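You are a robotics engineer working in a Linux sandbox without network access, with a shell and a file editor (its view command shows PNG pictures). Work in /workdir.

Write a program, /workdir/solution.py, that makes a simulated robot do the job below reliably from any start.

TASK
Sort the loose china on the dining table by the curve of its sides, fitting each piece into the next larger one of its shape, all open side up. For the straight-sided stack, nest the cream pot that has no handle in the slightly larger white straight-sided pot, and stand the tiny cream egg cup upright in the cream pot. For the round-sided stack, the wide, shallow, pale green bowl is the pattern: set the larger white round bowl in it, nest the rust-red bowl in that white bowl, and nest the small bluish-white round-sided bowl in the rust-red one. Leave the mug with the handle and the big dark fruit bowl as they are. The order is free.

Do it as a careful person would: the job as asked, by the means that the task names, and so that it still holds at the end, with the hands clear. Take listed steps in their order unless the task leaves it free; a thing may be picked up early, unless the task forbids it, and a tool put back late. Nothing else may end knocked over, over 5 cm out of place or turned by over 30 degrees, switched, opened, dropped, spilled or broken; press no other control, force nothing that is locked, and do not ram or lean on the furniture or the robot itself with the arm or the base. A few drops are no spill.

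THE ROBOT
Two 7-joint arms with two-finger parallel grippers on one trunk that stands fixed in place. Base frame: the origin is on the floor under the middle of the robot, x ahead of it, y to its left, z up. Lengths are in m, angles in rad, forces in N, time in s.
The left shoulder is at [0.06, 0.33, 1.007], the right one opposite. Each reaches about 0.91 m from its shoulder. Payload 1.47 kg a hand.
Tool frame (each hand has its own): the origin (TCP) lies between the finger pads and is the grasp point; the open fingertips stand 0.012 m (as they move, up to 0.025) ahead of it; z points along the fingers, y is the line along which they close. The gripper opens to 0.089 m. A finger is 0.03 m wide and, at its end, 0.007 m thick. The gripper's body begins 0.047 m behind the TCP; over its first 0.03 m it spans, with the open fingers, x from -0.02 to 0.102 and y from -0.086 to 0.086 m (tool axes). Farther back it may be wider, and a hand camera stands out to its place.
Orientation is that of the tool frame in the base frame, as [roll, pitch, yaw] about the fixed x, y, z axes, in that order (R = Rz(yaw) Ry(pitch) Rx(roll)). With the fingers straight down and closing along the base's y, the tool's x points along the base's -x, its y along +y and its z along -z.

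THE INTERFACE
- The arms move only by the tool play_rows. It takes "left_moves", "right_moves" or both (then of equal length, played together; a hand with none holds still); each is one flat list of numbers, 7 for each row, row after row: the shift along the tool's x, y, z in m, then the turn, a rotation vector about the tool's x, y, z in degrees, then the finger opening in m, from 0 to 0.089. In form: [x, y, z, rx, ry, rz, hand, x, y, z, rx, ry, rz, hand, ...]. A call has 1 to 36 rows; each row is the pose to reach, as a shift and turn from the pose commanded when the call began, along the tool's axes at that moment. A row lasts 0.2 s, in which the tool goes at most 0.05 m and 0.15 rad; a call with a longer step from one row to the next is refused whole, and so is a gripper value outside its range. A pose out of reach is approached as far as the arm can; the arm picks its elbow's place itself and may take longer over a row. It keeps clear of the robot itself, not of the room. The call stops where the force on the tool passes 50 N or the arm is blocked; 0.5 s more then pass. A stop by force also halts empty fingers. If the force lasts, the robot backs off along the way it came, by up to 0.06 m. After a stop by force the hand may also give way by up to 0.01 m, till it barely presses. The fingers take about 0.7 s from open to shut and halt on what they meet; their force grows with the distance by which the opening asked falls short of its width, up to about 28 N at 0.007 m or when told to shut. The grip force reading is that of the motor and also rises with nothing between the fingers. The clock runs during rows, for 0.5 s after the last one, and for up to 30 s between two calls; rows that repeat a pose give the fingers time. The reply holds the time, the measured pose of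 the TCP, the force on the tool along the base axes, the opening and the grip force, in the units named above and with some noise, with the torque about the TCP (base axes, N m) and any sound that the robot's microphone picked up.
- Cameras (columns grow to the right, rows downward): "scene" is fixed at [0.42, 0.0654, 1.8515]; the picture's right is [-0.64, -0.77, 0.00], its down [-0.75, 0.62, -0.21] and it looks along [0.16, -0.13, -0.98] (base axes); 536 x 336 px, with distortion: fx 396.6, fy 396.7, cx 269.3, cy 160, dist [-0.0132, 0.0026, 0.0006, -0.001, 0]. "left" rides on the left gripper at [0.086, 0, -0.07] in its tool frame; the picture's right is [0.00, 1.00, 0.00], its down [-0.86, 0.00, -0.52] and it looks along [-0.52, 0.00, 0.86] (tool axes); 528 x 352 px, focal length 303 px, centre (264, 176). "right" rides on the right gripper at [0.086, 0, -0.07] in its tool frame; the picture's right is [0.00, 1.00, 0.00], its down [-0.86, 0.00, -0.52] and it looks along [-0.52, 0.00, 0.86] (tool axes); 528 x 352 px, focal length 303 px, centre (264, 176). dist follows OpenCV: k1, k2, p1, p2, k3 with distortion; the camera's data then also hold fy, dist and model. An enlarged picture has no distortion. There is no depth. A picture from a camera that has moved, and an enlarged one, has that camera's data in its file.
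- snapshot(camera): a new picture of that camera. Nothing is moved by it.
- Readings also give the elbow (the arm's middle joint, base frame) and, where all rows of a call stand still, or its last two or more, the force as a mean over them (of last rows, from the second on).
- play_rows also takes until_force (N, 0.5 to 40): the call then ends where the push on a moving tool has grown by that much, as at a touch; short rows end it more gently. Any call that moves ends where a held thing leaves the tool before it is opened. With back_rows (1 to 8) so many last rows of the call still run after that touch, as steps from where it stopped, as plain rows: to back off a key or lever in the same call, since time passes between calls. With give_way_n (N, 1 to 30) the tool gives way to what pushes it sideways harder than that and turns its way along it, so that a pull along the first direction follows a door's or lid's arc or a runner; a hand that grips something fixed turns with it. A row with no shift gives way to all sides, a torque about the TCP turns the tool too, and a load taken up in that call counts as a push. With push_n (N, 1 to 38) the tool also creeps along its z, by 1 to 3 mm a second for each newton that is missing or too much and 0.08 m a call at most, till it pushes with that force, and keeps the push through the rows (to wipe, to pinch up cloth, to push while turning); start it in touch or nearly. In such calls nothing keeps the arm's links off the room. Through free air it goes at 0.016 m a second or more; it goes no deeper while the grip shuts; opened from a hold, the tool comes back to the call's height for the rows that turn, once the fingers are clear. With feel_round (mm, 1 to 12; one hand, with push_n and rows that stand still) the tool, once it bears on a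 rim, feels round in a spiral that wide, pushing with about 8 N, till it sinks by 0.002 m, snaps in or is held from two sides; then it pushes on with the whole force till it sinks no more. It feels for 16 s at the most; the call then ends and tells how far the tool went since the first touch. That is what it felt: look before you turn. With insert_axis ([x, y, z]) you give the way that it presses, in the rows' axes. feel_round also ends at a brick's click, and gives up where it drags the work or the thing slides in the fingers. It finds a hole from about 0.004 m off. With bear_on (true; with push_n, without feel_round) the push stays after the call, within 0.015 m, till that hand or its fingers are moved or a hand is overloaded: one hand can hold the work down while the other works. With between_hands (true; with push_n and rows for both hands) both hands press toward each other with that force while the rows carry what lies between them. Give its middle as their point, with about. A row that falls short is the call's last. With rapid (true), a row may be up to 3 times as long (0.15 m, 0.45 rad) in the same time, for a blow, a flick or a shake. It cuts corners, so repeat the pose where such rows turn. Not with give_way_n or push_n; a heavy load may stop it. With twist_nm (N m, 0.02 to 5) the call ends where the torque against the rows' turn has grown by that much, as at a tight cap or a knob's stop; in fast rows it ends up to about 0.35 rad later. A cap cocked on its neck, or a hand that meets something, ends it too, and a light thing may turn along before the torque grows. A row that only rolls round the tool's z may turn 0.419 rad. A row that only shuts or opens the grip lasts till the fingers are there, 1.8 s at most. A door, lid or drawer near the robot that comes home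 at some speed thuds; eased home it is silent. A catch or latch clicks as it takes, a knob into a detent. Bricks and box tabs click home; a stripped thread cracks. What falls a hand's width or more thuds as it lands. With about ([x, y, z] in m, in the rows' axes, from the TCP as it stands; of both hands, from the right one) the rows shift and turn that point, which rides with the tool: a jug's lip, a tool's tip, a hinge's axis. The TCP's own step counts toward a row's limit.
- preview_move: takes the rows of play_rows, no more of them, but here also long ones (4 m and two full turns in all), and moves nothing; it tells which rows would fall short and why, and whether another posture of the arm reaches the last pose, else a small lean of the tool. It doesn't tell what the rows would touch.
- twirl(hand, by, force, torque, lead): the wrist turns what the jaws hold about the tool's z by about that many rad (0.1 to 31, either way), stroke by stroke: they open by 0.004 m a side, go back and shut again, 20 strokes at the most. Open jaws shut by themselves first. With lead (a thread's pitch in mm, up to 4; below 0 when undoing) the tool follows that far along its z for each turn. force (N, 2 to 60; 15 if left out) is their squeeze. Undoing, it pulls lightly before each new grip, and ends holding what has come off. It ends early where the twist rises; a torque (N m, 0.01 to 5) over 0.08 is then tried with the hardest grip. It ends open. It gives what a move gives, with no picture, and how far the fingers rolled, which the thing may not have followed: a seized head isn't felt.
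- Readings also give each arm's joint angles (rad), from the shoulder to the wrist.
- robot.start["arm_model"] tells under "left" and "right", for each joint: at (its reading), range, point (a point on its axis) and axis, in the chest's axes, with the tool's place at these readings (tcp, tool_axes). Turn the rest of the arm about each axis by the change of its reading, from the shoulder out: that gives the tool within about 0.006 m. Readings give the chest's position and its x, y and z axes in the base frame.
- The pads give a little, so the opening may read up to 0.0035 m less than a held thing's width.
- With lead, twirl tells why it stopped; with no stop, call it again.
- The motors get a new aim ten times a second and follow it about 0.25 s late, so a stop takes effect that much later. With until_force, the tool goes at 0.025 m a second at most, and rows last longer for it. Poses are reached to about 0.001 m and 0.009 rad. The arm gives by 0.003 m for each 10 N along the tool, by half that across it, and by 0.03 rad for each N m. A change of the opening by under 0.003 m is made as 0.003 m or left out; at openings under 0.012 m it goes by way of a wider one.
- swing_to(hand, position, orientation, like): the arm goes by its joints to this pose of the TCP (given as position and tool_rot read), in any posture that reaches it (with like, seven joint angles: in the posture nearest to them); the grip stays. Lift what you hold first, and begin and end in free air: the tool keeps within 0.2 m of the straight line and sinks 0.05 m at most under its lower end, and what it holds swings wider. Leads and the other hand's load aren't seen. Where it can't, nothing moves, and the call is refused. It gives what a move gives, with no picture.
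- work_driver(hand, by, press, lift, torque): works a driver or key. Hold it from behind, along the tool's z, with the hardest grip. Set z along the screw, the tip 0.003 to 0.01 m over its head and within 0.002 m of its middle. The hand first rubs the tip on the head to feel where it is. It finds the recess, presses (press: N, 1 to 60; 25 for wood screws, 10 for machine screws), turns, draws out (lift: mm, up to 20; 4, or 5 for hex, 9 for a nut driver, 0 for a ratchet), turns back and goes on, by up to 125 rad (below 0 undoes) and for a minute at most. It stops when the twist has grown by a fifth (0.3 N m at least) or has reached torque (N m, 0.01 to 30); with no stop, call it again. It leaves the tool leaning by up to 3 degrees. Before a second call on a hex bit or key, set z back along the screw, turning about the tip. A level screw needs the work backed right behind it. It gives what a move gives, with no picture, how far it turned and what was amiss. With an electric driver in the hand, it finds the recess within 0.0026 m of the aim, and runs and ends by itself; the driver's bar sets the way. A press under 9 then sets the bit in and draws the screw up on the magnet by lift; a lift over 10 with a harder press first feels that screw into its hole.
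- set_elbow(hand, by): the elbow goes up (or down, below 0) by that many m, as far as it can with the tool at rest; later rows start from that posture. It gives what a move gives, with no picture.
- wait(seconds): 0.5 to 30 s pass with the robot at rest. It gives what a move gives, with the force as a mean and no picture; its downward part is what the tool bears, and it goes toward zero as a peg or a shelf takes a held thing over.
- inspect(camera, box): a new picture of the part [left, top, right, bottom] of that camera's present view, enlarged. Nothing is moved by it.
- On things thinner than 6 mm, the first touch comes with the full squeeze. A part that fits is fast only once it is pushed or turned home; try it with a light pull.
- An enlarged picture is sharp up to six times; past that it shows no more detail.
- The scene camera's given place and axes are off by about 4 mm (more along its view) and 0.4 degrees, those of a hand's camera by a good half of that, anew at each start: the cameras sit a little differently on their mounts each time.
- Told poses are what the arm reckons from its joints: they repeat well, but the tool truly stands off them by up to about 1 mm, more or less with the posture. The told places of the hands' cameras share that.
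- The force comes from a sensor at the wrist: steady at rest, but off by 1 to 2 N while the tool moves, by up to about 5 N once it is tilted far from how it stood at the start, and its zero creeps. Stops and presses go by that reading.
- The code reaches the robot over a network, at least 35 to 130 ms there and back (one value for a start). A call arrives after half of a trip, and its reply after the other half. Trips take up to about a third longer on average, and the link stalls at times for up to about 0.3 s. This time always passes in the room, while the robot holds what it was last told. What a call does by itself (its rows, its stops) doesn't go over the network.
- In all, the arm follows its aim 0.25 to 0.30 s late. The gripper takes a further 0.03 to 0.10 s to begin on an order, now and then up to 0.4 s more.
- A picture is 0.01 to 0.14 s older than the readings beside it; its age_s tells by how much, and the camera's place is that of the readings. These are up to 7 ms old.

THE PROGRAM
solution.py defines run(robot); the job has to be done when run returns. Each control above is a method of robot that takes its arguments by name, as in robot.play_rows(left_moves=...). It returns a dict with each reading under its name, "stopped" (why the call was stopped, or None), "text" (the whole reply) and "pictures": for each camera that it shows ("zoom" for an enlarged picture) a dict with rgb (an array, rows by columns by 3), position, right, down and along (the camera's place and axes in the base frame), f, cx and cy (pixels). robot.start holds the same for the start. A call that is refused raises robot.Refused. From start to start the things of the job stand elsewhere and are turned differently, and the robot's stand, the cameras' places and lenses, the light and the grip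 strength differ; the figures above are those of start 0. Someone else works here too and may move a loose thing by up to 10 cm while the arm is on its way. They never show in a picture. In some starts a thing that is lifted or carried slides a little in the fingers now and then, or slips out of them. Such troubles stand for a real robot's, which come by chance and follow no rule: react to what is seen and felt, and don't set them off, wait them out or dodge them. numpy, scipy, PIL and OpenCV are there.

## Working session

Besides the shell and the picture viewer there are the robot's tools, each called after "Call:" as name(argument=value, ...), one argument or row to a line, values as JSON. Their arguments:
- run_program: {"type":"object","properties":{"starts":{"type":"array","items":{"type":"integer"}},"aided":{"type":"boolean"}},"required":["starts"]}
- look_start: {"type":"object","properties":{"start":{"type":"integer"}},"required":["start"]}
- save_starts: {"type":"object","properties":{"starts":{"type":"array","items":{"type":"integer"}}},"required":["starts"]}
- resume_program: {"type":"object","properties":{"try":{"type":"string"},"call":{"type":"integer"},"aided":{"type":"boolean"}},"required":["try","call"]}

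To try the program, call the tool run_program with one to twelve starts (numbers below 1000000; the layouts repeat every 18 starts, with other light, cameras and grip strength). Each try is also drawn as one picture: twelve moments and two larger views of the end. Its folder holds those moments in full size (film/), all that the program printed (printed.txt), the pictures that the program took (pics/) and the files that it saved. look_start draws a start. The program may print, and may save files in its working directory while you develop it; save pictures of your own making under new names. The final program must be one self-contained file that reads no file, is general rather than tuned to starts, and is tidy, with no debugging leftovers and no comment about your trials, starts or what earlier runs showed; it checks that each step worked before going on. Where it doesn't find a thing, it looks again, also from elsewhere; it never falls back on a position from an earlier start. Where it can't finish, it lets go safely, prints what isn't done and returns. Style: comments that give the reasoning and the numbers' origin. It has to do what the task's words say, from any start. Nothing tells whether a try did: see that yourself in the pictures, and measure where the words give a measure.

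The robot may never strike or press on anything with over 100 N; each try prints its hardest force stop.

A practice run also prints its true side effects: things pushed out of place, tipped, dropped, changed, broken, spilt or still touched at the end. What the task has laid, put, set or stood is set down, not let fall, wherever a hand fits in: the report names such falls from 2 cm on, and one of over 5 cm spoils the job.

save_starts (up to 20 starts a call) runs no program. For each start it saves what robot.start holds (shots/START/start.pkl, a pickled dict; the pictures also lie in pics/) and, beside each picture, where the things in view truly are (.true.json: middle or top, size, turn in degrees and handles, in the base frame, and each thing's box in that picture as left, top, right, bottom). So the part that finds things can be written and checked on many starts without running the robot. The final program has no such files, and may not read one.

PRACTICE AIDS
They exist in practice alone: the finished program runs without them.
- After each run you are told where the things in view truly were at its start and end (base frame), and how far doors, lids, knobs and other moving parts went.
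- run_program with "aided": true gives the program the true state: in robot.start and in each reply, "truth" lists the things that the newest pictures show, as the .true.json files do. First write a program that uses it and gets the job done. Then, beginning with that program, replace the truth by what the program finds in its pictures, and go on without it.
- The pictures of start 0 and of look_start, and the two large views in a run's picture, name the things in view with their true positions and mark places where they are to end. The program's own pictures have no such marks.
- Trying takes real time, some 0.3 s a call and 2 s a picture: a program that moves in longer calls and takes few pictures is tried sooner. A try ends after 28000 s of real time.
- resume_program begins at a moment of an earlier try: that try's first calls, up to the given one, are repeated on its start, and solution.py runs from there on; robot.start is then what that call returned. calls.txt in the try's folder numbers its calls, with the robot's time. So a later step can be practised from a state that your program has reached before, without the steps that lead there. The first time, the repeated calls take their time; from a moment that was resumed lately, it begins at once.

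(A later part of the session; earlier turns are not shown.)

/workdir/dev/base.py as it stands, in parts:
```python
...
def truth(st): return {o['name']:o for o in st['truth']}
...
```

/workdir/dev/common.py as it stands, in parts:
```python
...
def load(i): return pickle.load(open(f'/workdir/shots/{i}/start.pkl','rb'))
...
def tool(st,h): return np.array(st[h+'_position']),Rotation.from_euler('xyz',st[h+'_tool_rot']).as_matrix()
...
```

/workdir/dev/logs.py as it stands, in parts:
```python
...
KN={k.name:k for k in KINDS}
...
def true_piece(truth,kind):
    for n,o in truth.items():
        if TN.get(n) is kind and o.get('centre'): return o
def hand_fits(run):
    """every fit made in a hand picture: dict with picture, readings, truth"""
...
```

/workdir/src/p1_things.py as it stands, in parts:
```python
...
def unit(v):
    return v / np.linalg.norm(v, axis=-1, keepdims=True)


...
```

```bash
cd /workdir && cat build.sh dev/wrap.py dev/logs.py dev/common.py dev/show.sh; ls runs | tail -30
```

```text
#!/bin/sh
cd /workdir; if [ "$1" = dev ]; then cat src/p*.py dev/wrap.py $2 > solution.py; else cat src/p*.py > solution.py; fi; python3 -m py_compile solution.py && rm -rf __pycache__; wc -l solution.py


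# ======== dev logging (not part of the final program)
import pickle as _pk, time as _tm, traceback as _tb, sys as _sys
_TN={'egg cup':EGG_CUP,'sugar pot':CREAM_POT,'sugar basin':WHITE_POT,'dessert dish':SMALL_BOWL,'soup bowl':RED_BOWL,'cereal bowl':WHITE_BOWL,'pasta bowl':GREEN_BOWL}
_LOG=[]; _S={'truth':{},'n':0,'t':0}
def _true(kind):
    for n,o in _S['truth'].items():
        if _TN.get(n) is kind: return o
def _brief(o): return f"{o['name']} {o.get('centre')} tilt {o.get('tilt')} z {o.get('foot_top_z')}"
class _Proxy:
    def __init__(s,r): s._r=r; s.start=r.start; s.Refused=r.Refused; s._note(r.start)
    def _note(s,rep):
        for o in rep.get('truth') or []: _S['truth'][o['name']]=o
        _S['t']=rep.get('t',_S['t'])
    def __getattr__(s,name):
        f=getattr(s._r,name)
        def call(**k):
            rep=f(**k); _S['n']+=1; s._note(rep)
            pics={c:{**p,'rgb':cv2.imencode('.png',np.asarray(p['rgb'])[:,:,::-1])[1]} for c,p in (rep.get('pictures') or {}).items()}
            _LOG.append(dict(n=_S['n'],call=name,args=k,rep={**{a:b for a,b in rep.items() if a not in('pictures','arm_model')},'pictures':pics}))
            if name in('play_rows','swing_to'):
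                h=k.get('hand') or ('left' if 'left_moves' in k else 'right')
                hold=''
                if rep[h+'_opening']<0.03 and _S.get('kind') and _true(_S['kind']):
                    o=_true(_S['kind']); hold=f" | {o['centre']} tilt {o['tilt']} z {o['foot_top_z']}"
                print(f"   #{_S['n']} t{rep['t']:.1f} {name[:5]} {h[0]} {len(k.get(h+'_moves',[]))//7}r p{rep[h+'_position']} F{rep[h+'_force']} q{np.round(rep[h+'_joint angles'],1).tolist()} op {rep[h+'_opening']} {rep[h+'_finger_force']}{hold} {(rep['stopped'] or '')[:50]}{' SOUND '+str(rep['sound']) if rep.get('sound') else ''}")
            if name=='preview_move' and 'fall short' in rep['text']: print('   preview',rep['text'][:300])
            return rep
        return call
_fit_rim=fit_rim
def fit_rim(view,guess,*a,**k):
    r=_fit_rim(view,guess,*a,**k); o=_true(guess.kind); p=r[0]; err=''
    if o and o.get('centre'):
        mid=p.centre-p.axis*p.kind.height/2; err=f"err {np.round((mid-o['centre'])*1e3,1)} true tilt {o['tilt']}"
    _LOG.append(dict(n=_S['n'],call='fit',kind=guess.kind.name,guess=(guess.centre,guess.axis),spread=a,fit=(p.centre,p.axis),score=r[1],seen=r[2],origin=view.origin,truth=dict(_S['truth'])))
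    print(f"     {'SURVEY' if view.origin[2]>1.5 else ''}fit #{_S['n']} {guess.kind.name} at {np.round(p.centre,3)} moved {np.round((p.centre-guess.centre)*1e3,1)} tilt {p.tilt:.1f} score {r[1]:.2f} seen {r[2]:.2f} {err}")
    return r
_pick=Job.pick
def _pick2(self,plan,piece,*a,**k):
    _S['kind']=piece.kind
    print(f"  PLAN {plan.arm.name} side {plan.pinch.side} slant {np.degrees(plan.pinch.slant):.0f} pick {np.degrees(plan.pick):.0f} put {np.degrees(plan.put):.0f} cost {plan.cost:.1f}")
    return _pick(self,plan,piece,*a,**k)
Job.pick=_pick2
_run=run
def run(robot):
    np.set_printoptions(suppress=True,legacy='1.25'); t0=_tm.time()
    try: _run(_Proxy(robot))
    except Exception: _tb.print_exc(file=_sys.stdout)
    finally:
        _pk.dump(_LOG,open('log.pkl','wb')); print('robot t',_S['t'],'calls',_S['n'],'cpu',round(_tm.process_time()),'real',round(_tm.time()-t0)); print('='*1600)
from common import *
KN={k.name:k for k in KINDS}
def unpack(p): return {**p,'rgb':cv2.imdecode(p['rgb'],1)[:,:,::-1]}
def true_piece(truth,kind):
    for n,o in truth.items():
        if TN.get(n) is kind and o.get('centre'): return o
def hand_fits(run):
    """every fit made in a hand picture: dict with picture, readings, truth"""
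    L=pickle.load(open(run+'/log.pkl','rb')); st={}; out=[]; pic=None; k=0
    for l in L:
        if l['call']=='fit':
            if l['origin'][2]<1.5: out.append({**l,'pic':pic,'cam':cam,'st':dict(st),'run':run,'second':k>0}); k+=1
        else:
            st.update({a:b for a,b in l['rep'].items() if a!='pictures'})
            if l['call']=='snapshot': cam=l['args']['camera']; pic=l['rep']['pictures'][cam]; k=0
    return out
def view_of(f):
    p=unpack(f['pic']); v=View(p,f['origin']-p['position']); pose=Pose(*tool(f['st'],f['cam']))
    for s in(1,-1): v.hide(pose.place(finger_corners(f['st'][f['cam']+'_opening'],s)))
    return v,pose
def draw(img,v,piece,col,sc=1):
    o=spokes(piece.axis,60)[0]
    for p in v.project(piece.centre+piece.kind.radius*o-BEVEL*piece.axis): cv2.circle(img,tuple(np.int32((p+.5)*sc)),1,col,-1)
import sys,os,pickle,json,glob,time; sys.path.insert(0,'/workdir/dev')
from sheet import sheet
exec(''.join(open(f).read() for f in sorted(glob.glob('/workdir/src/p*.py'))))
TN={'egg cup':EGG_CUP,'sugar pot':CREAM_POT,'sugar basin':WHITE_POT,'dessert dish':SMALL_BOWL,'soup bowl':RED_BOWL,'cereal bowl':WHITE_BOWL,'pasta bowl':GREEN_BOWL}
STARTS=sorted(int(x) for x in os.listdir('/workdir/shots'))
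def load(i): return pickle.load(open(f'/workdir/shots/{i}/start.pkl','rb'))
def true_start(i):
    T={}
    for c in ('scene','left','right'):
        for o in json.load(open(f'/workdir/shots/{i}/pics/000_{c}.true.json'))['things']:
            n={'sugar basin1':'sugar basin','pasta bowl4':'pasta bowl'}.get(o['name'],o['name'])
            if n in TN: T[TN[n]]=Piece(TN[n],np.array([*(o.get('centre') or o['top'])[:2],0.76+TN[n].height]),UP)
    return T
def tool(st,h): return np.array(st[h+'_position']),Rotation.from_euler('xyz',st[h+'_tool_rot']).as_matrix()
np.set_printoptions(suppress=True,linewidth=200,legacy='1.25')
#!/bin/sh
# printed log without the survey's fits
grep -v '^$' /workdir/runs/$1*/printed.txt | grep -v 'SURVEY' | cut -c1-${2:-190}
002_start0
003_start0
004_start0
005_start0
006_start3
007_start0
010_start0
011_start0
012_start0
013_start1
013_start10
013_start12
013_start2
013_start4
013_start5
```

```bash
cd /workdir && sed -i '/print("  rejected"/d' src/p7_job.py && ./build.sh && cat dev/t_err.py dev/t_show.py dev/sheet.py && cat shots/1/pics/000_scene.true.json | head -c 5000
```

```text
965 solution.py
from logs import *
for run in sorted(glob.glob('/workdir/runs/'+sys.argv[1]+'*')):
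    F=hand_fits(run)
    for h in('left','right'):
        E=[];E2=[]
        for f in F:
            o=true_piece(f['truth'],KN[f['kind']])
            if f['cam']!=h or not o or o['tilt']>0 or o['foot_top_z'][0]>0.761 or f['score']<.45: continue
            p,R=tool(f['st'],h); e=(f['fit'][0]-np.r_[o['centre'][:2],o['foot_top_z'][1]])*1e3
            E.append(e@R); sh=(f['origin']-f['pic']['position'])@R*1e3
        if E: print(run[-10:],h[0],len(E),'tool err mean',np.mean(E,0).round(1),'sd',np.std(E,0).round(1),'shift',sh.round(1))
from logs import *
F=hand_fits(glob.glob('/workdir/runs/'+sys.argv[1])[0]); ims=[];lab=[]
for f in F:
    if f'{f["n"]}{"b" if f["second"] else ""}' in sys.argv[2].split(','):
        v,pose=view_of(f); sc=1.4; img=cv2.resize(np.uint8(v.rgb[:,:,::-1]),None,fx=sc,fy=sc,interpolation=cv2.INTER_CUBIC); k=KN[f['kind']]
        draw(img,v,Piece(k,*f['fit']),(0,255,255),sc); o=true_piece(f['truth'],k)
        if o and o['tilt']<2: draw(img,v,Piece(k,np.r_[o['centre'][:2],o['centre'][2]+k.height/2],UP),(0,255,0),sc)
        ims.append(img); lab.append(f"{f['n']} {f['kind']} {f['score']:.2f}")
sheet(ims,'sheet.png',2,lab)
import sys,cv2,numpy as np,pickle
def sheet(ims,out,cols=3,labels=None,scale=1.0):
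    ims=[cv2.resize(i,None,fx=scale,fy=scale,interpolation=cv2.INTER_AREA if scale<1 else cv2.INTER_CUBIC) if scale!=1 else i.copy() for i in ims]
    H=max(i.shape[0] for i in ims);W=max(i.shape[1] for i in ims)
    rows=(len(ims)+cols-1)//cols; S=np.zeros((H*rows,W*cols,3),np.uint8)
    for k,i in enumerate(ims):
        i=np.ascontiguousarray(i)
        if labels: cv2.putText(i,str(labels[k]),(4,16),0,0.55,(0,0,0),3); cv2.putText(i,str(labels[k]),(4,16),0,0.55,(0,255,255),1)
        S[k//cols*H:k//cols*H+i.shape[0],k%cols*W:k%cols*W+i.shape[1]]=i
    cv2.imwrite(out,S)
if __name__=='__main__':
    L=pickle.load(open(sys.argv[1],'rb'))
    if len(sys.argv)>2: L=[L[i] for i in eval(sys.argv[2])]
    sheet([l[2]['rgb'][:,:,::-1] for l in L],'/workdir/dev/sheet.png',int(sys.argv[3]) if len(sys.argv)>3 else 3,[f'{l[0]} {l[1]}' for l in L],float(sys.argv[4]) if len(sys.argv)>4 else 1)
{"time_s": 0.0, "things": [{"name": "sugar pot", "centre": [0.68, -0.14, 0.788], "size": [0.08, 0.076, 0.055], "yaw": 22.0, "tilt": 0, "foot_top_z": [0.76, 0.815], "box": [277, 171, 310, 205]}, {"name": "sugar basin1", "top": [0.82, -0.21, 0.765], "size": [0.061, 0.061], "yaw": 90.0}, {"name": "egg cup", "centre": [0.579, -0.193, 0.784], "size": [0.048, 0.046, 0.048], "yaw": -80.0, "tilt": 0, "foot_top_z": [0.76, 0.808], "box": [248, 210, 268, 230]}, {"name": "counter sugar", "top": [0.68, -0.14, 0.765], "size": [0.048, 0.048], "yaw": 22.0}, {"name": "cereal bowl", "centre": [0.68, -0.33, 0.788], "size": [0.15, 0.146, 0.056], "yaw": 90.0, "tilt": 0, "foot_top_z": [0.76, 0.816], "box": [282, 234, 348, 301]}, {"name": "pasta bowl4", "top": [0.86, 0.01, 0.767], "size": [0.095, 0.095], "yaw": 90.0}, {"name": "soup bowl", "centre": [0.607, 0.118, 0.791], "size": [0.14, 0.136, 0.061], "yaw": 96.0, "tilt":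 0, "foot_top_z": [0.76, 0.821], "box": [212, 71, 268, 124]}, {"name": "cereal bowl4", "top": [0.68, -0.33, 0.767], "size": [0.061, 0.061], "yaw": 90.0}, {"name": "dessert dish", "centre": [0.856, -0.352, 0.783], "size": [0.11, 0.107, 0.046], "yaw": 109.0, "tilt": 0, "foot_top_z": [0.76, 0.806], "box": [367, 234, 414, 281]}, {"name": "soup bowl3", "top": [0.607, 0.118, 0.767], "size": [0.055, 0.055], "yaw": 96.0}]}
```

Call:
run_program(
  starts=[6],
)

```text
start 6: the program ran to its end; ended at 387 s after 289 calls; force stops 0; side effects: none; picture: runs/014_start6/film.png
truly, at the start (base frame, m): sugar pot middle [0.575, -0.054, 0.788], turned 111.0 degrees; sugar basin1 top [0.748, -0.071, 0.765], turned -3.0 degrees; egg cup middle [0.54, 0.054, 0.784], turned 163.0 degrees; counter sugar top [0.575, -0.054, 0.765], turned 111.0 degrees; cereal bowl middle [0.569, -0.207, 0.788], turned -175.0 degrees; pasta bowl4 top [0.81, 0.11, 0.767], turned 90.0 degrees; soup bowl middle [0.596, 0.203, 0.791], turned 165.0 degrees; cereal bowl4 top [0.569, -0.207, 0.767], turned -175.0 degrees; dessert dish middle [0.827, -0.325, 0.784], turned -135.0 degrees; soup bowl3 top [0.596, 0.203, 0.767], turned 165.0 degrees
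truly, at the end (base frame, m): sugar pot middle [0.744, -0.074, 0.793], turned 48.0 degrees; sugar basin1 top [0.747, -0.071, 0.765], turned -3.0 degrees; egg cup middle [0.746, -0.07, 0.794], turned 55.0 degrees; counter sugar top [0.744, -0.074, 0.77], turned 48.0 degrees; cereal bowl middle [0.803, 0.115, 0.795], turned -136.0 degrees; pasta bowl4 top [0.81, 0.11, 0.767], turned 90.0 degrees; soup bowl middle [0.801, 0.116, 0.805], turned 50.0 degrees; cereal bowl4 top [0.803, 0.115, 0.774], turned -136.0 degrees; dessert dish middle [0.803, 0.121, 0.804], turned -113.0 degrees; soup bowl3 top [0.801, 0.116, 0.781], turned 50.0 degrees; napkin middle [0.679, -0.448, 0.761], its own corners [[0.818, -0.585, 0.761], [0.808, -0.31, 0.762], [0.541, -0.311, 0.766], [0.541, -0.589, 0.761]], 99% lying open; napkin middle [0.697, 0.453, 0.761], its own corners [[0.867, 0.32, 0.762], [0.833, 0.6, 0.764], [0.547, 0.575, 0.761], [0.58, 0.296, 0.761]], 100% lying open
truly, parts that move: right dining table drawer slides from 0 (shut) to 605 (open) mm: 0 at the start, 0 to 0 on the way, 0 at the end; left dining table drawer slides from 0 (shut) to 605 (open) mm: 0 at the start, 0 to 0 on the way, 0 at the end
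The right arm sets the cream pot in the white pot.
Putting it back: the cream pot is not where it was.
Trying again: the cream pot is not where it was.
The right arm sets the cream pot in the white pot.
The right arm sets the egg cup in the cream pot.
The left arm sets the white bowl in the pale green bowl.
The left arm sets the rust-red bowl in the white bowl.
The right arm leaves the small bluish-white bowl for the other one.
Trying again: the right arm was stopped: stopped in row 1 (right hand): the held thing left the tool; the commanded pose is now the measured one.
The right arm leaves the small bluish-white bowl for the other one.
The left arm sets the small bluish-white bowl in the rust-red bowl.
Putting it back: the small bluish-white bowl does not go down into its place.
Trying again: the small bluish-white bowl does not go down into its place.
The left arm sets the small bluish-white bowl in the rust-red bowl.
Putting it back: the small bluish-white bowl does not go down into its place.
Trying again: the small bluish-white bowl does not go down into its place.
The left arm sets the small bluish-white bowl in the rust-red bowl.
```

View /workdir/runs/014_start6/film.png

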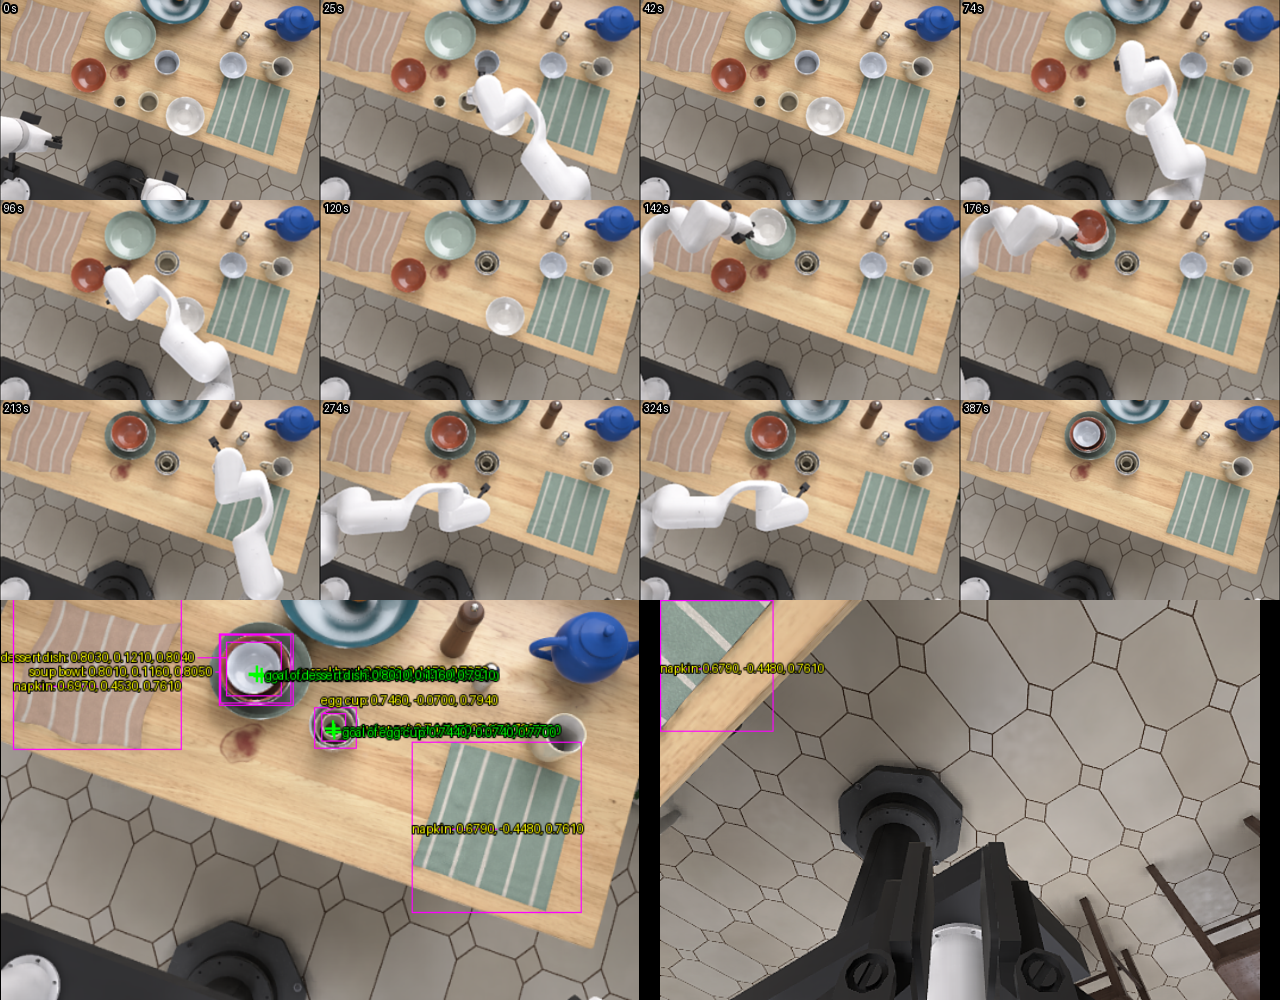

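```bash
cd /workdir && grep -h "fit.*rust-red" runs/013_*/printed.txt | grep -v SURVEY | cut -c1-170 | awk '{print}' | head -90
```

```text
     fit #119 rust-red bowl at [0.606 0.12  0.822] moved [ 2.   2.1 -0.3] tilt 0.9 score 0.65 seen 0.83 err [-1.6  2.5  0.2] true tilt 0
     fit #121 rust-red bowl at [0.605 0.12  0.821] moved [-0.7  0.4 -0.5] tilt 0.1 score 0.67 seen 0.86 err [-2.1  2.4 -0.3] true tilt 0
     fit #126 rust-red bowl at [0.601 0.124 0.84 ] moved [-3.   3.2 -0.7] tilt 1.7 score 0.66 seen 0.63 err [-1.8  2.2  0.3] true tilt 2
     fit #142 rust-red bowl at [0.737 0.143 0.821] moved [ 0.7  2.1 -1.7] tilt 0.8 score 0.55 seen 0.83 err [-2.3  3.3 -0.9] true tilt 0
     fit #144 rust-red bowl at [0.736 0.142 0.821] moved [-0.9 -0.7 -0. ] tilt 0.7 score 0.58 seen 0.88 err [-3.5  2.4 -0.9] true tilt 0
     fit #149 rust-red bowl at [0.731 0.144 0.841] moved [-4.3  1.8 -0.5] tilt 2.7 score 0.64 seen 0.60 err [-2.2  2.2  0.3] true tilt 3
     fit #152 rust-red bowl at [0.86  0.012 0.903] moved [ 1.7 -0.5 -2.8] tilt 1.5 score 0.58 seen 0.66 err [-1.  -1.8 -2.3] true tilt 0
     fit #157 rust-red bowl at [0.856 0.017 0.836] moved [-2.3  5.6  1.3] tilt 2.5 score 0.69 seen 0.83 err [-2.3  3.   0.8] true tilt 0
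     fit #165 rust-red bowl at [0.853 0.013 0.838] moved [-13.   -6.7   1.4] tilt 1.5 score 0.61 seen 1.00 err [-5.1  0.4  2.2] true tilt 0
     fit #179 rust-red bowl at [0.853 0.012 0.837] moved [-12.8  -8.1   1. ] tilt 1.8 score 0.62 seen 1.00 err [-4.9 -0.7  1.8] true tilt 0
     fit #193 rust-red bowl at [0.854 0.021 0.839] moved [-12.4   1.3   2.9] tilt 1.9 score 0.69 seen 1.00 err [-4.4  7.3  3.8] true tilt 0
     fit #208 rust-red bowl at [0.857 0.013 0.835] moved [ 3.7 -8.2 -0.1] tilt 0.1 score 0.67 seen 0.39 err [-1.5 -0.3 -0.6] true tilt 0
     fit #101 rust-red bowl at [0.6   0.242 0.821] moved [1.1 4.2 0.3] tilt 1.0 score 0.63 seen 0.92 err [ 3.9  1.7 -0.9] true tilt 0
     fit #103 rust-red bowl at [0.6   0.241 0.822] moved [-0.1 -0.9  1. ] tilt 0.3 score 0.65 seen 0.86 err [3.6 1.1 0.2] true tilt 0
     fit #108 rust-red bowl at [0.602 0.242 0.84 ] moved [ 2.3  1.6 -0.3] tilt 2.2 score 0.62 seen 0.64 err [2.7 1.3 1.7] true tilt 2
     fit #111 rust-red bowl at [0.814 0.155 0.902] moved [ 2.2 -3.5 -2.8] tilt 1.6 score 0.59 seen 0.69 err [2.1 2.3 1.4] true tilt 2
     fit #116 rust-red bowl at [0.808 0.17  0.838] moved [-4.2 13.1  3.4] tilt 3.4 score 0.69 seen 0.92 err [-0.6  7.7  2.9] true tilt 0
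     fit #125 rust-red bowl at [0.811 0.156 0.84 ] moved [ 4.1 -3.   4.8] tilt 1.1 score 0.70 seen 1.00 err [ 1.8 -4.4  4.6] true tilt 0
     fit #152 rust-red bowl at [0.811 0.156 0.84 ] moved [ 4.1 -3.1  4.6] tilt 1.5 score 0.71 seen 1.00 err [ 1.8 -4.3  4.4] true tilt 0
     fit #165 rust-red bowl at [0.805 0.153 0.835] moved [-5.7 -2.5  0.2] tilt 0.1 score 0.80 seen 0.55 err [-4.1 -7.5 -0.3] true tilt 0
     fit #184 rust-red bowl at [0.812 0.163 0.839] moved [5.3 4.5 3.7] tilt 0.5 score 0.71 seen 1.00 err [2.9 2.2 3.9] true tilt 0
     fit #197 rust-red bowl at [0.806 0.155 0.835] moved [-6.1 -8.3  0.3] tilt 0.3 score 0.78 seen 0.56 err [-3.3 -5.9 -0.2] true tilt 0
     fit #217 rust-red bowl at [0.808 0.157 0.838] moved [ 3.7 -1.7  2.5] tilt 1.5 score 0.71 seen 1.00 err [ 2.6 -3.4  2.8] true tilt 0
     fit #230 rust-red bowl at [0.803 0.154 0.835] moved [-4.9 -2.8  0.1] tilt 0.2 score 0.79 seen 0.51 err [-3.  -6.6 -0.4] true tilt 0
     fit #249 rust-red bowl at [0.806 0.158 0.839] moved [ 4.1 -1.7  3.6] tilt 1.2 score 0.71 seen 1.00 err [ 3.2 -3.8  3.9] true tilt 0
     fit #262 rust-red bowl at [0.803 0.153 0.835] moved [-2.4 -4.4  0.1] tilt 0.1 score 0.80 seen 0.51 err [ 0.3 -8.6 -0.4] true tilt 0
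     fit #282 rust-red bowl at [0.806 0.158 0.84 ] moved [ 4.1 -1.2  4.4] tilt 1.2 score 0.70 seen 1.00 err [ 2.9 -3.4  4.8] true tilt 0
     fit #295 rust-red bowl at [0.804 0.153 0.835] moved [-1.9 -5.8  0.3] tilt 0.1 score 0.82 seen 0.51 err [ 0.4 -9.4 -0.2] true tilt 0
     fit #104 rust-red bowl at [0.619 0.105 0.822] moved [-1.4 -2.2  3.1] tilt 1.4 score 0.64 seen 0.86 err [ 2.6 -1.6  0.8] true tilt 0
     fit #106 rust-red bowl at [0.619 0.105 0.822] moved [-0.2 -0.4  0. ] tilt 0.4 score 0.65 seen 0.85 err [ 2.1 -1.6  0.8] true tilt 0
     fit #111 rust-red bowl at [0.62  0.105 0.841] moved [ 0.7 -0.3 -0.4] tilt 0.3 score 0.67 seen 0.68 err [ 1.9 -1.6  0.7] true tilt 0
     fit #114 rust-red bowl at [0.862 0.06  0.903] moved [ 1.2 -1.8 -0.2] tilt 0.4 score 0.65 seen 0.76 err [ 3.  -0.   1.2] true tilt 1
     fit #119 rust-red bowl at [0.86  0.071 0.84 ] moved [-1.7  8.8  5.2] tilt 2.8 score 0.71 seen 0.88 err [2.1 7.2 4.7] true tilt 0
     fit #127 rust-red bowl at [0.86  0.064 0.839] moved [ 7.7 -2.8  2.6] tilt 1.3 score 0.71 seen 1.00 err [2.4 1.9 3.5] true tilt 0
     fit #153 rust-red bowl at [0.86  0.065 0.839] moved [ 8.3 -2.3  2.9] tilt 1.5 score 0.70 seen 1.00 err [3.  2.3 3.8] true tilt 0
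     fit #166 rust-red bowl at [0.862 0.068 0.836] moved [1.2 3.3 0.5] tilt 0.3 score 0.80 seen 0.43 err [3.6 6.3 0. ] true tilt 0
     fit #102 rust-red bowl at [0.603 0.185 0.822] moved [ 0.5 -2.2 -1.5] tilt 0.3 score 0.63 seen 0.92 err [-1.5 -3.   0.6] true tilt 0
     fit #104 rust-red bowl at [0.603 0.185 0.822] moved [-0.   0.2 -0. ] tilt 0.2 score 0.65 seen 0.86 err [-1.6 -3.   0.5] true tilt 0
     fit #109 rust-red bowl at [0.603 0.178 0.838] moved [ 0.5 -6.6 -3.6] tilt 2.0 score 0.61 seen 0.56 err [-0.9 -8.  -1.7] true tilt 3
     fit #112 rust-red bowl at [0.804 0.112 0.909] moved [-4.9  2.4  2.2] tilt 1.1 score 0.59 seen 0.61 err [-0.5 -2.8  1.3] true tilt 1
     fit #117 rust-red bowl at [0.806 0.116 0.839] moved [-2.8  7.9  3.7] tilt 3.3 score 0.70 seen 0.90 err [-2.4  3.3  3.3] true tilt 0
     fit #125 rust-red bowl at [0.802 0.105 0.839] moved [-9.6 -8.6  1.1] tilt 1.6 score 0.74 seen 1.00 err [-5.4 -5.   3.5] true tilt 0
     fit #139 rust-red bowl at [0.811 0.102 0.835] moved [ 9.  -2.8  0.5] tilt 0.2 score 0.85 seen 0.39 err [ 3.4 -8.6 -0. ] true tilt 0
     fit #158 rust-red bowl at [0.803 0.106 0.839] moved [-9.9 -8.2  1.8] tilt 1.3 score 0.73 seen 1.00 err [-4.8 -4.4  3.8] true tilt 0
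     fit #172 rust-red bowl at [0.81  0.105 0.835] moved [ 7.5 -1.   0.1] tilt 0.3 score 0.79 seen 0.39 err [ 2.3 -6.1 -0.4] true tilt 0
     fit #119 rust-red bowl at [0.581 0.316 0.821] moved [0.7 2.9 0.3] tilt 0.0 score 0.61 seen 0.91 err [ 2.5  3.6 -0.1] true tilt 0
     fit #121 rust-red bowl at [0.58  0.316 0.82 ] moved [-0.4  0.3 -1.2] tilt 0.5 score 0.60 seen 0.85 err [ 1.9  3.8 -1.2] true tilt 0
     fit #126 rust-red bowl at [0.581 0.318 0.837] moved [ 1.6  0.7 -1.4] tilt 3.0 score 0.57 seen 0.56 err [ 1.4  3.3 -0.7] true tilt 3
     fit #129 rust-red bowl at [0.814 0.213 0.906] moved [0.5 0.7 0.3] tilt 1.2 score 0.52 seen 0.56 err [1.1 4.6 0.5] true tilt 1
     fit #134 rust-red bowl at [0.81  0.221 0.836] moved [-2.8 10.   1.2] tilt 2.4 score 0.64 seen 0.93 err [0.7 8.5 0.8] true tilt 0
     fit #143 rust-red bowl at [0.811 0.21  0.839] moved [4.7 4.3 1.8] tilt 1.3 score 0.67 seen 1.00 err [ 2.6 -0.7  3.2] true tilt 0
     fit #170 rust-red bowl at [0.811 0.21  0.838] moved [4.5 4.6 2.1] tilt 1.2 score 0.68 seen 1.00 err [ 2.6 -0.6  2.9] true tilt 0
     fit #183 rust-red bowl at [0.81  0.22  0.835] moved [-1.   9.7  0.5] tilt 0.2 score 0.71 seen 0.56 err [ 1.2  8.6 -0. ] true tilt 0
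     fit #102 rust-red bowl at [0.561 0.182 0.822] moved [ 2.4 -1.1  0.5] tilt 0.5 score 0.67 seen 0.92 err [-0.8 -4.   0.8] true tilt 0
     fit #104 rust-red bowl at [0.561 0.183 0.822] moved [-0.1  1.  -0. ] tilt 0.2 score 0.68 seen 0.88 err [-0.7 -3.1  0.8] true tilt 0
     fit #109 rust-red bowl at [0.56  0.179 0.84 ] moved [-1.6 -4.7 -2.3] tilt 2.2 score 0.65 seen 0.59 err [-2.1 -4.4  0. ] true tilt 3
     fit #112 rust-red bowl at [0.808 0.103 0.904] moved [-1.4 -3.2 -0.8] tilt 0.5 score 0.60 seen 0.58 err [ 3.6 -5.6 -0.5] true tilt 1
     fit #117 rust-red bowl at [0.809 0.116 0.839] moved [ 1.3 10.5  4.2] tilt 3.3 score 0.71 seen 0.92 err [0.4 3.4 3.8] true tilt 0
     fit #125 rust-red bowl at [0.806 0.104 0.838] moved [-2.6 -8.8  1.7] tilt 0.7 score 0.73 seen 1.00 err [-2.4 -6.3  2.9] true tilt 0
     fit #151 rust-red bowl at [0.806 0.104 0.838] moved [-2.8 -9.1  1.6] tilt 1.0 score 0.72 seen 1.00 err [-2.6 -6.4  2.6] true tilt 0
     fit #164 rust-red bowl at [0.81  0.113 0.835] moved [3.3 8.4 0.1] tilt 0.5 score 0.72 seen 0.54 err [ 0.8  1.5 -0.4] true tilt 0
```

```bash
cd /workdir/dev && python3 t_show.py 013_start10 116,125,165b,197b && ls
```

```text
base.py
cands.pkl
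common.py
e1.py
e2.py
e3.py
e4.py
e5.py
e6.py
fing.py
fing2.py
logs.py
m0.png
m1.png
m2.png
mont.py
prof.py
reach.py
rimprof.py
sheet.png
sheet.py
sheet2.png
show.sh
t_cal.py
t_err.py
t_hand.py
t_hand2.py
t_plan.py
t_scene.py
t_scene2.py
t_show.py
tr.py
wrap.py
```

View /workdir/dev/sheet.png

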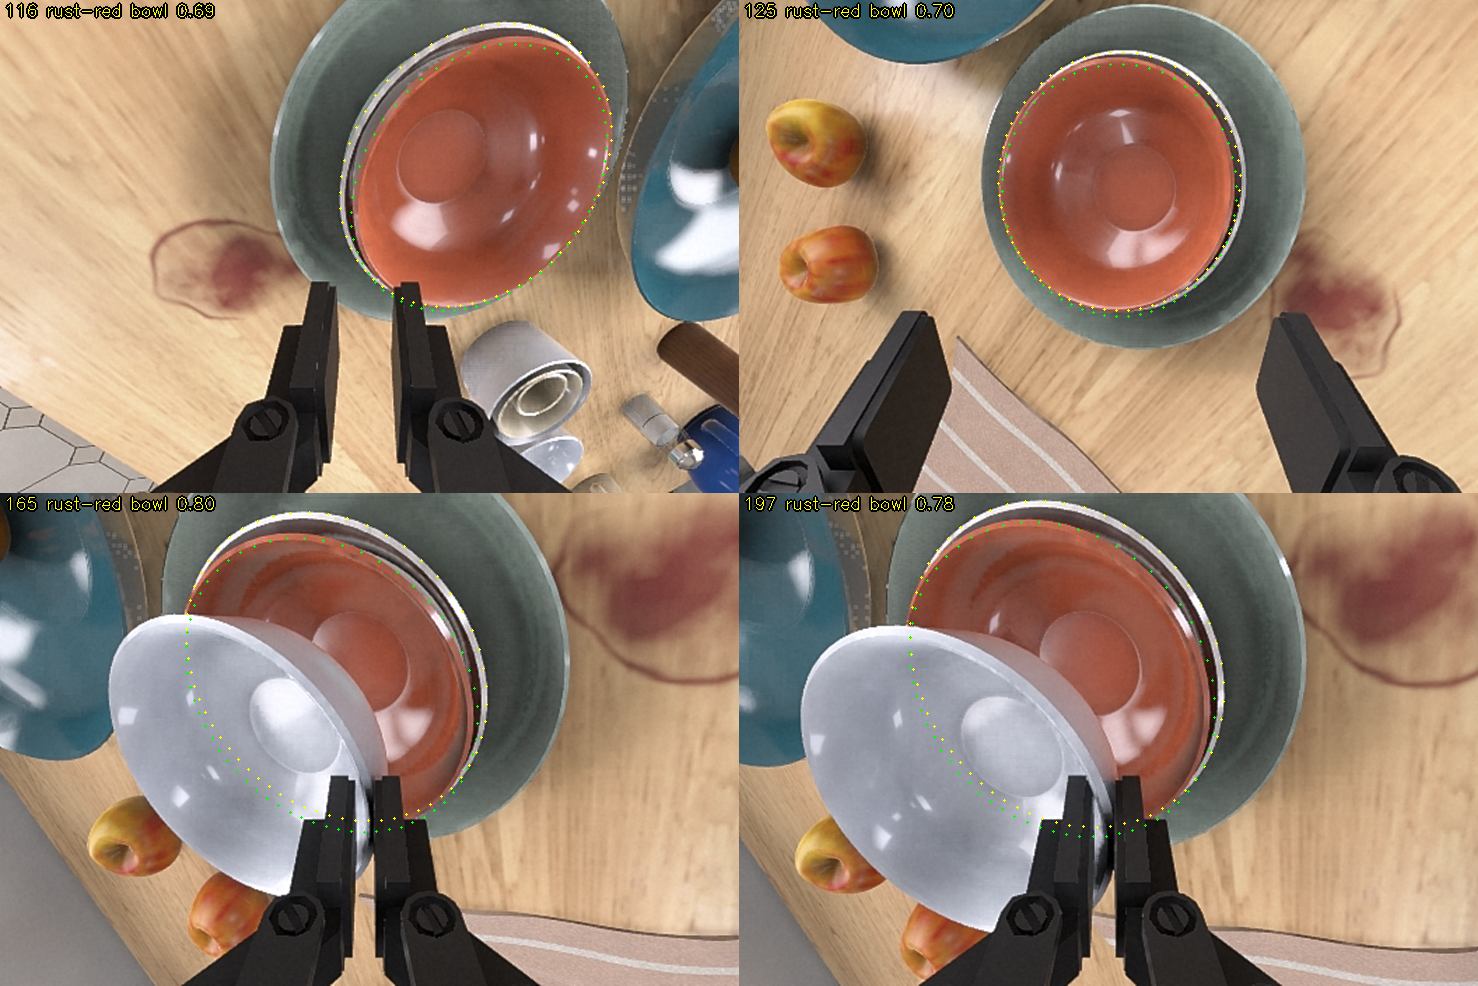

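```bash
cd /workdir/dev && cat t_cal.py; cat > t_bias.py <<'E'
from logs import *
for run in sorted(glob.glob('/workdir/runs/'+sys.argv[1]+'*')):
    F=hand_fits(run)
    for h in('left','right'):
        A=[];b=[];H=[]
        for f in F:
            o=true_piece(f['truth'],KN[f['kind']])
            if f['cam']!=h or not o or o['tilt']>0 or o['foot_top_z'][0]>0.761 or f['score']<.45: continue
            p,R=tool(f['st'],h); e=(f['fit'][0]-np.r_[o['centre'][:2],o['foot_top_z'][1]])*1e3
            A.append(R); b.append(e); H.append(np.degrees(np.arctan2(R[1,0],R[0,0])))
        if len(b)<4: continue
        A=np.array(A);b=np.array(b)
        et=np.einsum('ni,nij->nj',b,A)
        print(run[-10:],h[0],len(b),'head sd',np.std(H).round(),'base',b.mean(0).round(1),'sd',b.std(0).round(1),'| tool',et.mean(0).round(1),'sd',et.std(0).round(1), 'shift',((F[[f['cam'] for f in F].index(h)]['origin']-F[[f['cam'] for f in F].index(h)]['pic']['position'])@tool(F[[f['cam'] for f in F].index(h)]['st'],h)[1]*1e3).round(1))
E
python3 t_bias.py 013
```

```text
from logs import *
from scipy.optimize import least_squares
ims=[];lab=[]
for run,h in [('013_start10','left'),('013_start4','left'),('013_start5','left'),('013_start12','left'),('013_start1','left'),('013_start10','right'),('013_start1','right'),('013_start2','right')]:
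    F=hand_fits('/workdir/runs/'+run); D=[]
    for f in F:
        k=KN[f['kind']]; o=true_piece(f['truth'],k)
        if f['cam']!=h or not o or o['tilt']>0 or o['foot_top_z'][0]>0.761 or f['score']<.5: continue
        p,R=tool(f['st'],h); c=f['pic']['position']; sh=(f['origin']-c)@R
        out=spokes(f['fit'][1],12)[0]; P=f['fit'][0]+k.radius*out; out2=unit(out*[1,1,0]); Q=np.r_[o['centre'][:2],0.76+k.height]+k.radius*out2
        D.append((unit((P-f['origin'])@R),(Q-c)@R))
    A=np.vstack([d[0] for d in D]); B=np.vstack([d[1] for d in D])
    def res(x):
        a=Rotation.from_rotvec(x[3:]).apply(A); b=B-x[:3]
        return np.r_[(np.cross(a,b)*1e3).ravel()]
    r=least_squares(res,np.zeros(6)); r0=least_squares(lambda x:res(np.r_[x,0,0,0]),np.zeros(3))
    print(run,h,'used',(sh*1e3).round(1),'6dof',(r.x[:3]*1e3).round(1),np.degrees(r.x[3:]).round(2),'rms',r.fun.std().round(2),'| 3dof',(r0.x*1e3).round(1),r0.fun.std().round(2))
    s=load(int(run.split('start')[1])); pic=s['pictures'][h]; p,R=tool(s,h); sc=3
    img=cv2.resize(np.uint8(np.clip(pic['rgb'][:,:,::-1]*2.0,0,255)),None,fx=sc,fy=sc,interpolation=cv2.INTER_CUBIC)
    for shift,col in((sh,(0,255,255)),(r0.x,(0,0,255))):
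        v=View(pic,R@shift)
        for m in([1,1,1],[1,-1,1]):
            for a,b,_ in FINGER_OUTLINE:
                for q in v.project(p+(np.linspace(a,b,8)+[0,s[h+'_opening']/2,0])*m@R.T): cv2.circle(img,tuple(np.int32((q+.5)*sc)),2,col,-1)
    ims.append(np.hstack([img[200*sc:345*sc,90*sc:175*sc],img[200*sc:345*sc,353*sc:438*sc]])); lab.append(run+h)
sheet(ims[:6],'sheet.png',3,lab)
013_start1 l 6 head sd 53.0 base [-2.   2.2 -0.2] sd [0.7 0.7 0.5] | tool [-2.3 -0.6 -1.1] sd [1.1 1.3 0.5] shift [-2.7  0.9 -0.5]
013_start1 r 11 head sd 57.0 base [-1.  -0.2  1.2] sd [0.5 0.7 0.9] | tool [-0.6  0.3 -1.6] sd [0.3 0.6 0.9] shift [ 1.   1.1 -1.9]
13_start10 l 16 head sd 29.0 base [3.9 0.3 0.8] sd [0.5 1.1 0.5] | tool [ 3.8 -1.1 -0.5] sd [0.2 1.  0.6] shift [ 3.   0.8 -4.3]
13_start10 r 8 head sd 28.0 base [0.5 2.4 1. ] sd [0.5 0.4 0.7] | tool [ 2.5 -1.  -0.3] sd [0.7 0.5 0.4] shift [-0.8 -1.8  1.4]
13_start12 l 8 head sd 37.0 base [ 2.3 -0.8  0.8] sd [0.7 1.  1. ] | tool [2.7 0.1 0.1] sd [0.8 0.6 0.9] shift [ 5.4  0.3 -4.2]
13_start12 r 8 head sd 45.0 base [1.1 1.3 0.9] sd [0.4 0.6 0.7] | tool [ 1.7 -0.5 -0.6] sd [0.6 0.7 0.6] shift [ 0.1  0.1 -2.1]
013_start2 l 6 head sd 69.0 base [-1.8 -1.   0.1] sd [0.4 1.5 0.8] | tool [-0.6  2.  -0.4] sd [1.6 0.6 0.3] shift [-0.3  1.5 -2.4]
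013_start2 r 10 head sd 21.0 base [ 1.1 -1.5  1.8] sd [0.3 0.7 0.5] | tool [ 1.4  1.6 -1.5] sd [0.6 0.3 0.5] shift [-0.3  1.3 -0.1]
013_start4 l 16 head sd 40.0 base [2.7 3.4 0.4] sd [0.8 1.  0.8] | tool [ 2.9 -2.6 -0.8] sd [1.3 1.5 0.6] shift [ 0.8 -3.4 -1.8]
013_start5 l 8 head sd 24.0 base [ 0.6 -3.4  0.9] sd [0.7 0.4 0.6] | tool [-0.2  3.5  0.1] sd [0.8 0.4 0.5] shift [ 2.3  1.8 -1. ]
013_start5 r 8 head sd 31.0 base [ 2.1 -0.3  1.1] sd [0.5 0.8 0.7] | tool [ 1.2  2.  -0.8] sd [0.5 0.3 0.8] shift [ 1.1  0.8 -1. ]
```

```bash
cd /workdir/dev && cat > t_close.py <<'E'
from logs import *
for run in sorted(glob.glob('/workdir/runs/'+sys.argv[1]+'*')):
    L=pickle.load(open(run+'/log.pkl','rb')); truth={}; last=None; prev=None
    for i,l in enumerate(L):
        if l['call']=='fit':
            if l['origin'][2]<1.5: last=l
            continue
        before=dict(truth)
        for o in l['rep'].get('truth') or []: truth[o['name']]=o
        if l['call']=='play_rows':
            h='left' if 'left_moves' in l['args'] else 'right'; m=l['args'][h+'_moves']
            if len(m)==7 and m==[0]*7:
                k=KN[last['kind']]; a=true_piece(before,k); b=true_piece(truth,k); p,R=tool(l['rep'],h)
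                e=(last['fit'][0]-np.r_[a['centre'][:2],a['foot_top_z'][1]])*1e3
                d=(np.array(b['centre'])-a['centre'])*1e3
                side=np.sign((last['fit'][0]-p)@R[:,1])
                X=unit(R[:,0]*[1,1,0]); Y=unit(R[:,1]*[1,1,0])
                print(run[-8:],h[0],f"{k.name[:9]:9}",'side',int(side),'err xy',np.round([e@X,e@Y],1),'moved',np.round([d@X,d@Y],1),'tilt',b['tilt'],'F',np.round(np.array(l['rep'][h+'_force'])@R,1),'op',l['rep'][h+'_opening'],l['rep'][h+'_finger_force'])
E
python3 t_close.py 013
```

```text
3_start1 r cream pot side 1 err xy [-1.4  0.4] moved [-1.2  0.7] tilt 1 F [ 0.3 -0.1 -0.3] op 0.0064 28.0
3_start1 r egg cup   side -1 err xy [-0.7  0.1] moved [-2.2  0.3] tilt 1 F [-0.2 -0.1 -0. ] op 0.0116 28.4
3_start1 r white bow side 1 err xy [-1.5  0.4] moved [-3.   1.3] tilt 2 F [ 1.3 -0.1 -0.7] op 0.0076 28.0
3_start1 l rust-red  side 1 err xy [-3.2 -0. ] moved [-4.2  0.2] tilt 2 F [ 1.   0.2 -0.4] op 0.0076 27.9
3_start1 l rust-red  side 1 err xy [-3.6 -0.9] moved [-4.1  0.6] tilt 2 F [1.1 0.5 0.3] op 0.0076 27.9
3_start1 r small blu side -1 err xy [-0.4  0.9] moved [-3.  -0.4] tilt 1 F [ 0.5 -0.2 -0. ] op 0.0076 27.5
_start10 r cream pot side -1 err xy [ 2.2 -1.1] moved [0. 0.] tilt 0 F [ 0.1 -0.1 -0.2] op 0.0072 23.4
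_start10 r egg cup   side -1 err xy [ 2.8 -0.9] moved [-0.3 -1. ] tilt 0 F [ 0.1 -0.  -0.2] op 0.0099 22.8
_start10 l white bow side 1 err xy [ 3.8 -1.2] moved [ 1.9 -0.5] tilt 0 F [-0.6  1.8 -1.2] op 0.0063 23.2
_start10 l rust-red  side 1 err xy [ 3.7 -0.6] moved [ 2.1 -0.6] tilt 1 F [-1.5  1.1 -1.5] op 0.0072 23.2
_start10 r small blu side 1 err xy [ 2.1 -1.1] moved [ 1.7 -1. ] tilt 1 F [-0.1  1.1 -2. ] op 0.0072 22.5
_start10 l small blu side -1 err xy [ 4.1 -1.4] moved [ 3.1 -0.5] tilt 2 F [-0.1 -0.8 -1.9] op 0.006 22.6
_start10 l small blu side -1 err xy [ 3.7 -1.4] moved [ 3.1 -0.5] tilt 3 F [-0.6 -0.3 -1.6] op 0.0069 22.6
_start10 l small blu side -1 err xy [ 3.4 -2.2] moved [ 3.5 -1.9] tilt 4 F [ 0.1 -0.8 -2.3] op 0.0072 22.6
_start10 l small blu side -1 err xy [ 4.1 -1.9] moved [ 4. -1.] tilt 3 F [ 0.5 -1.  -1.9] op 0.0069 21.7
_start10 l small blu side -1 err xy [ 3.9 -1.3] moved [ 3.6 -1.8] tilt 3 F [-0.1 -1.1 -2.3] op 0.0072 22.8
_start12 r cream pot side -1 err xy [ 1.9 -0.8] moved [ 0.4 -0.9] tilt 0 F [-0.3 -0.3 -0.4] op 0.0076 27.4
_start12 r egg cup   side -1 err xy [ 2.  -0.7] moved [ 0.4 -0.9] tilt 1 F [-0.7 -0.2 -0.2] op 0.0101 28.1
_start12 l white bow side 1 err xy [3.3 0.1] moved [0.7 1.1] tilt 0 F [ 0.  -1.4  0.2] op 0.0059 27.5
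_start12 l rust-red  side 1 err xy [ 2.4 -1. ] moved [ 0.6 -0.8] tilt 0 F [-0.3  0.4 -0.3] op 0.0073 27.3
_start12 r small blu side 1 err xy [ 1.9 -0.3] moved [ 0.9 -0.4] tilt 0 F [-0.5 -1.  -0.3] op 0.0073 27.5
_start12 l small blu side 1 err xy [ 3.  -0.1] moved [0. 0.] tilt 0 F [ 0.2 -1.  -0. ] op 0.0073 27.8
3_start2 r cream pot side 1 err xy [0.7 2. ] moved [-1.1  3. ] tilt 1 F [-0.5  0.6 -0.1] op 0.0081 28.0
3_start2 r egg cup   side 1 err xy [1.  1.8] moved [-1.5  1.7] tilt 2 F [0.  0.3 0.3] op 0.01 27.8
3_start2 l white bow side -1 err xy [1.3 1.5] moved [0.7 2.1] tilt 0 F [ 0.1 -0.5 -2.7] op 0.0067 28.3
3_start2 l rust-red  side 1 err xy [-2.7  2. ] moved [-1.3  0.5] tilt 1 F [ 1.2 -0.6 -1.3] op 0.0056 27.5
3_start2 r small blu side -1 err xy [0.9 1.9] moved [-3.2  1.3] tilt 0 F [ 0.1 -0.2 -0.1] op 0.0063 28.1
3_start2 r small blu side -1 err xy [1.4 2.4] moved [-4.2  1.1] tilt 3 F [ 0.  -0.5 -0.1] op 0.0052 26.8
3_start4 l cream pot side 1 err xy [ 1.9 -4.1] moved [ 2.3 -2.8] tilt 0 F [ 0.   0.1 -0.5] op 0.0076 26.0
3_start4 l egg cup   side -1 err xy [ 2.2 -3.9] moved [ 0.4 -2.2] tilt 2 F [-0.1  0.2 -0.7] op 0.0112 25.5
3_start4 l white bow side 1 err xy [ 1.5 -3.6] moved [ 1.2 -1.9] tilt 0 F [-0.9  2.1 -1.6] op 0.0052 25.0
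3_start4 l rust-red  side 1 err xy [ 2.6 -3.6] moved [ 2.3 -1.7] tilt 0 F [ 0.2  2.3 -1.7] op 0.0071 25.6
3_start4 r small blu side 1 err xy [ 1.3 -0.8] moved [ 1.  -0.2] tilt 1 F [-0.5  0.9 -2.4] op 0.0076 26.1
3_start4 l small blu side 1 err xy [ 1.3 -3.6] moved [ 0.1 -3.6] tilt 0 F [ 0.1  2.  -1.8] op 0.0071 25.5
3_start5 r cream pot side 1 err xy [1.5 2. ] moved [1.4 1.7] tilt 1 F [-0.4 -0.  -0.4] op 0.0061 27.8
3_start5 r egg cup   side 1 err xy [1.5 2. ] moved [1.3 3.4] tilt 2 F [ 0.1  0.2 -0.3] op 0.0092 28.6
3_start5 l white bow side 1 err xy [-0.2  3.5] moved [0.2 3.2] tilt 1 F [-0.2  0.4 -0.5] op 0.0071 27.4
3_start5 l rust-red  side 1 err xy [0.7 3. ] moved [-0.   2.2] tilt 1 F [ 0.1  0.4 -0.3] op 0.0054 26.9
3_start5 r small blu side 1 err xy [1.6 1.8] moved [1.9 1.2] tilt 1 F [ 0.1  0.4 -1.1] op 0.0061 27.7
3_start5 l small blu side 1 err xy [-0.7  3.2] moved [0.1 2.2] tilt 1 F [-0.7  1.5 -0.3] op 0.0068 27.7
```

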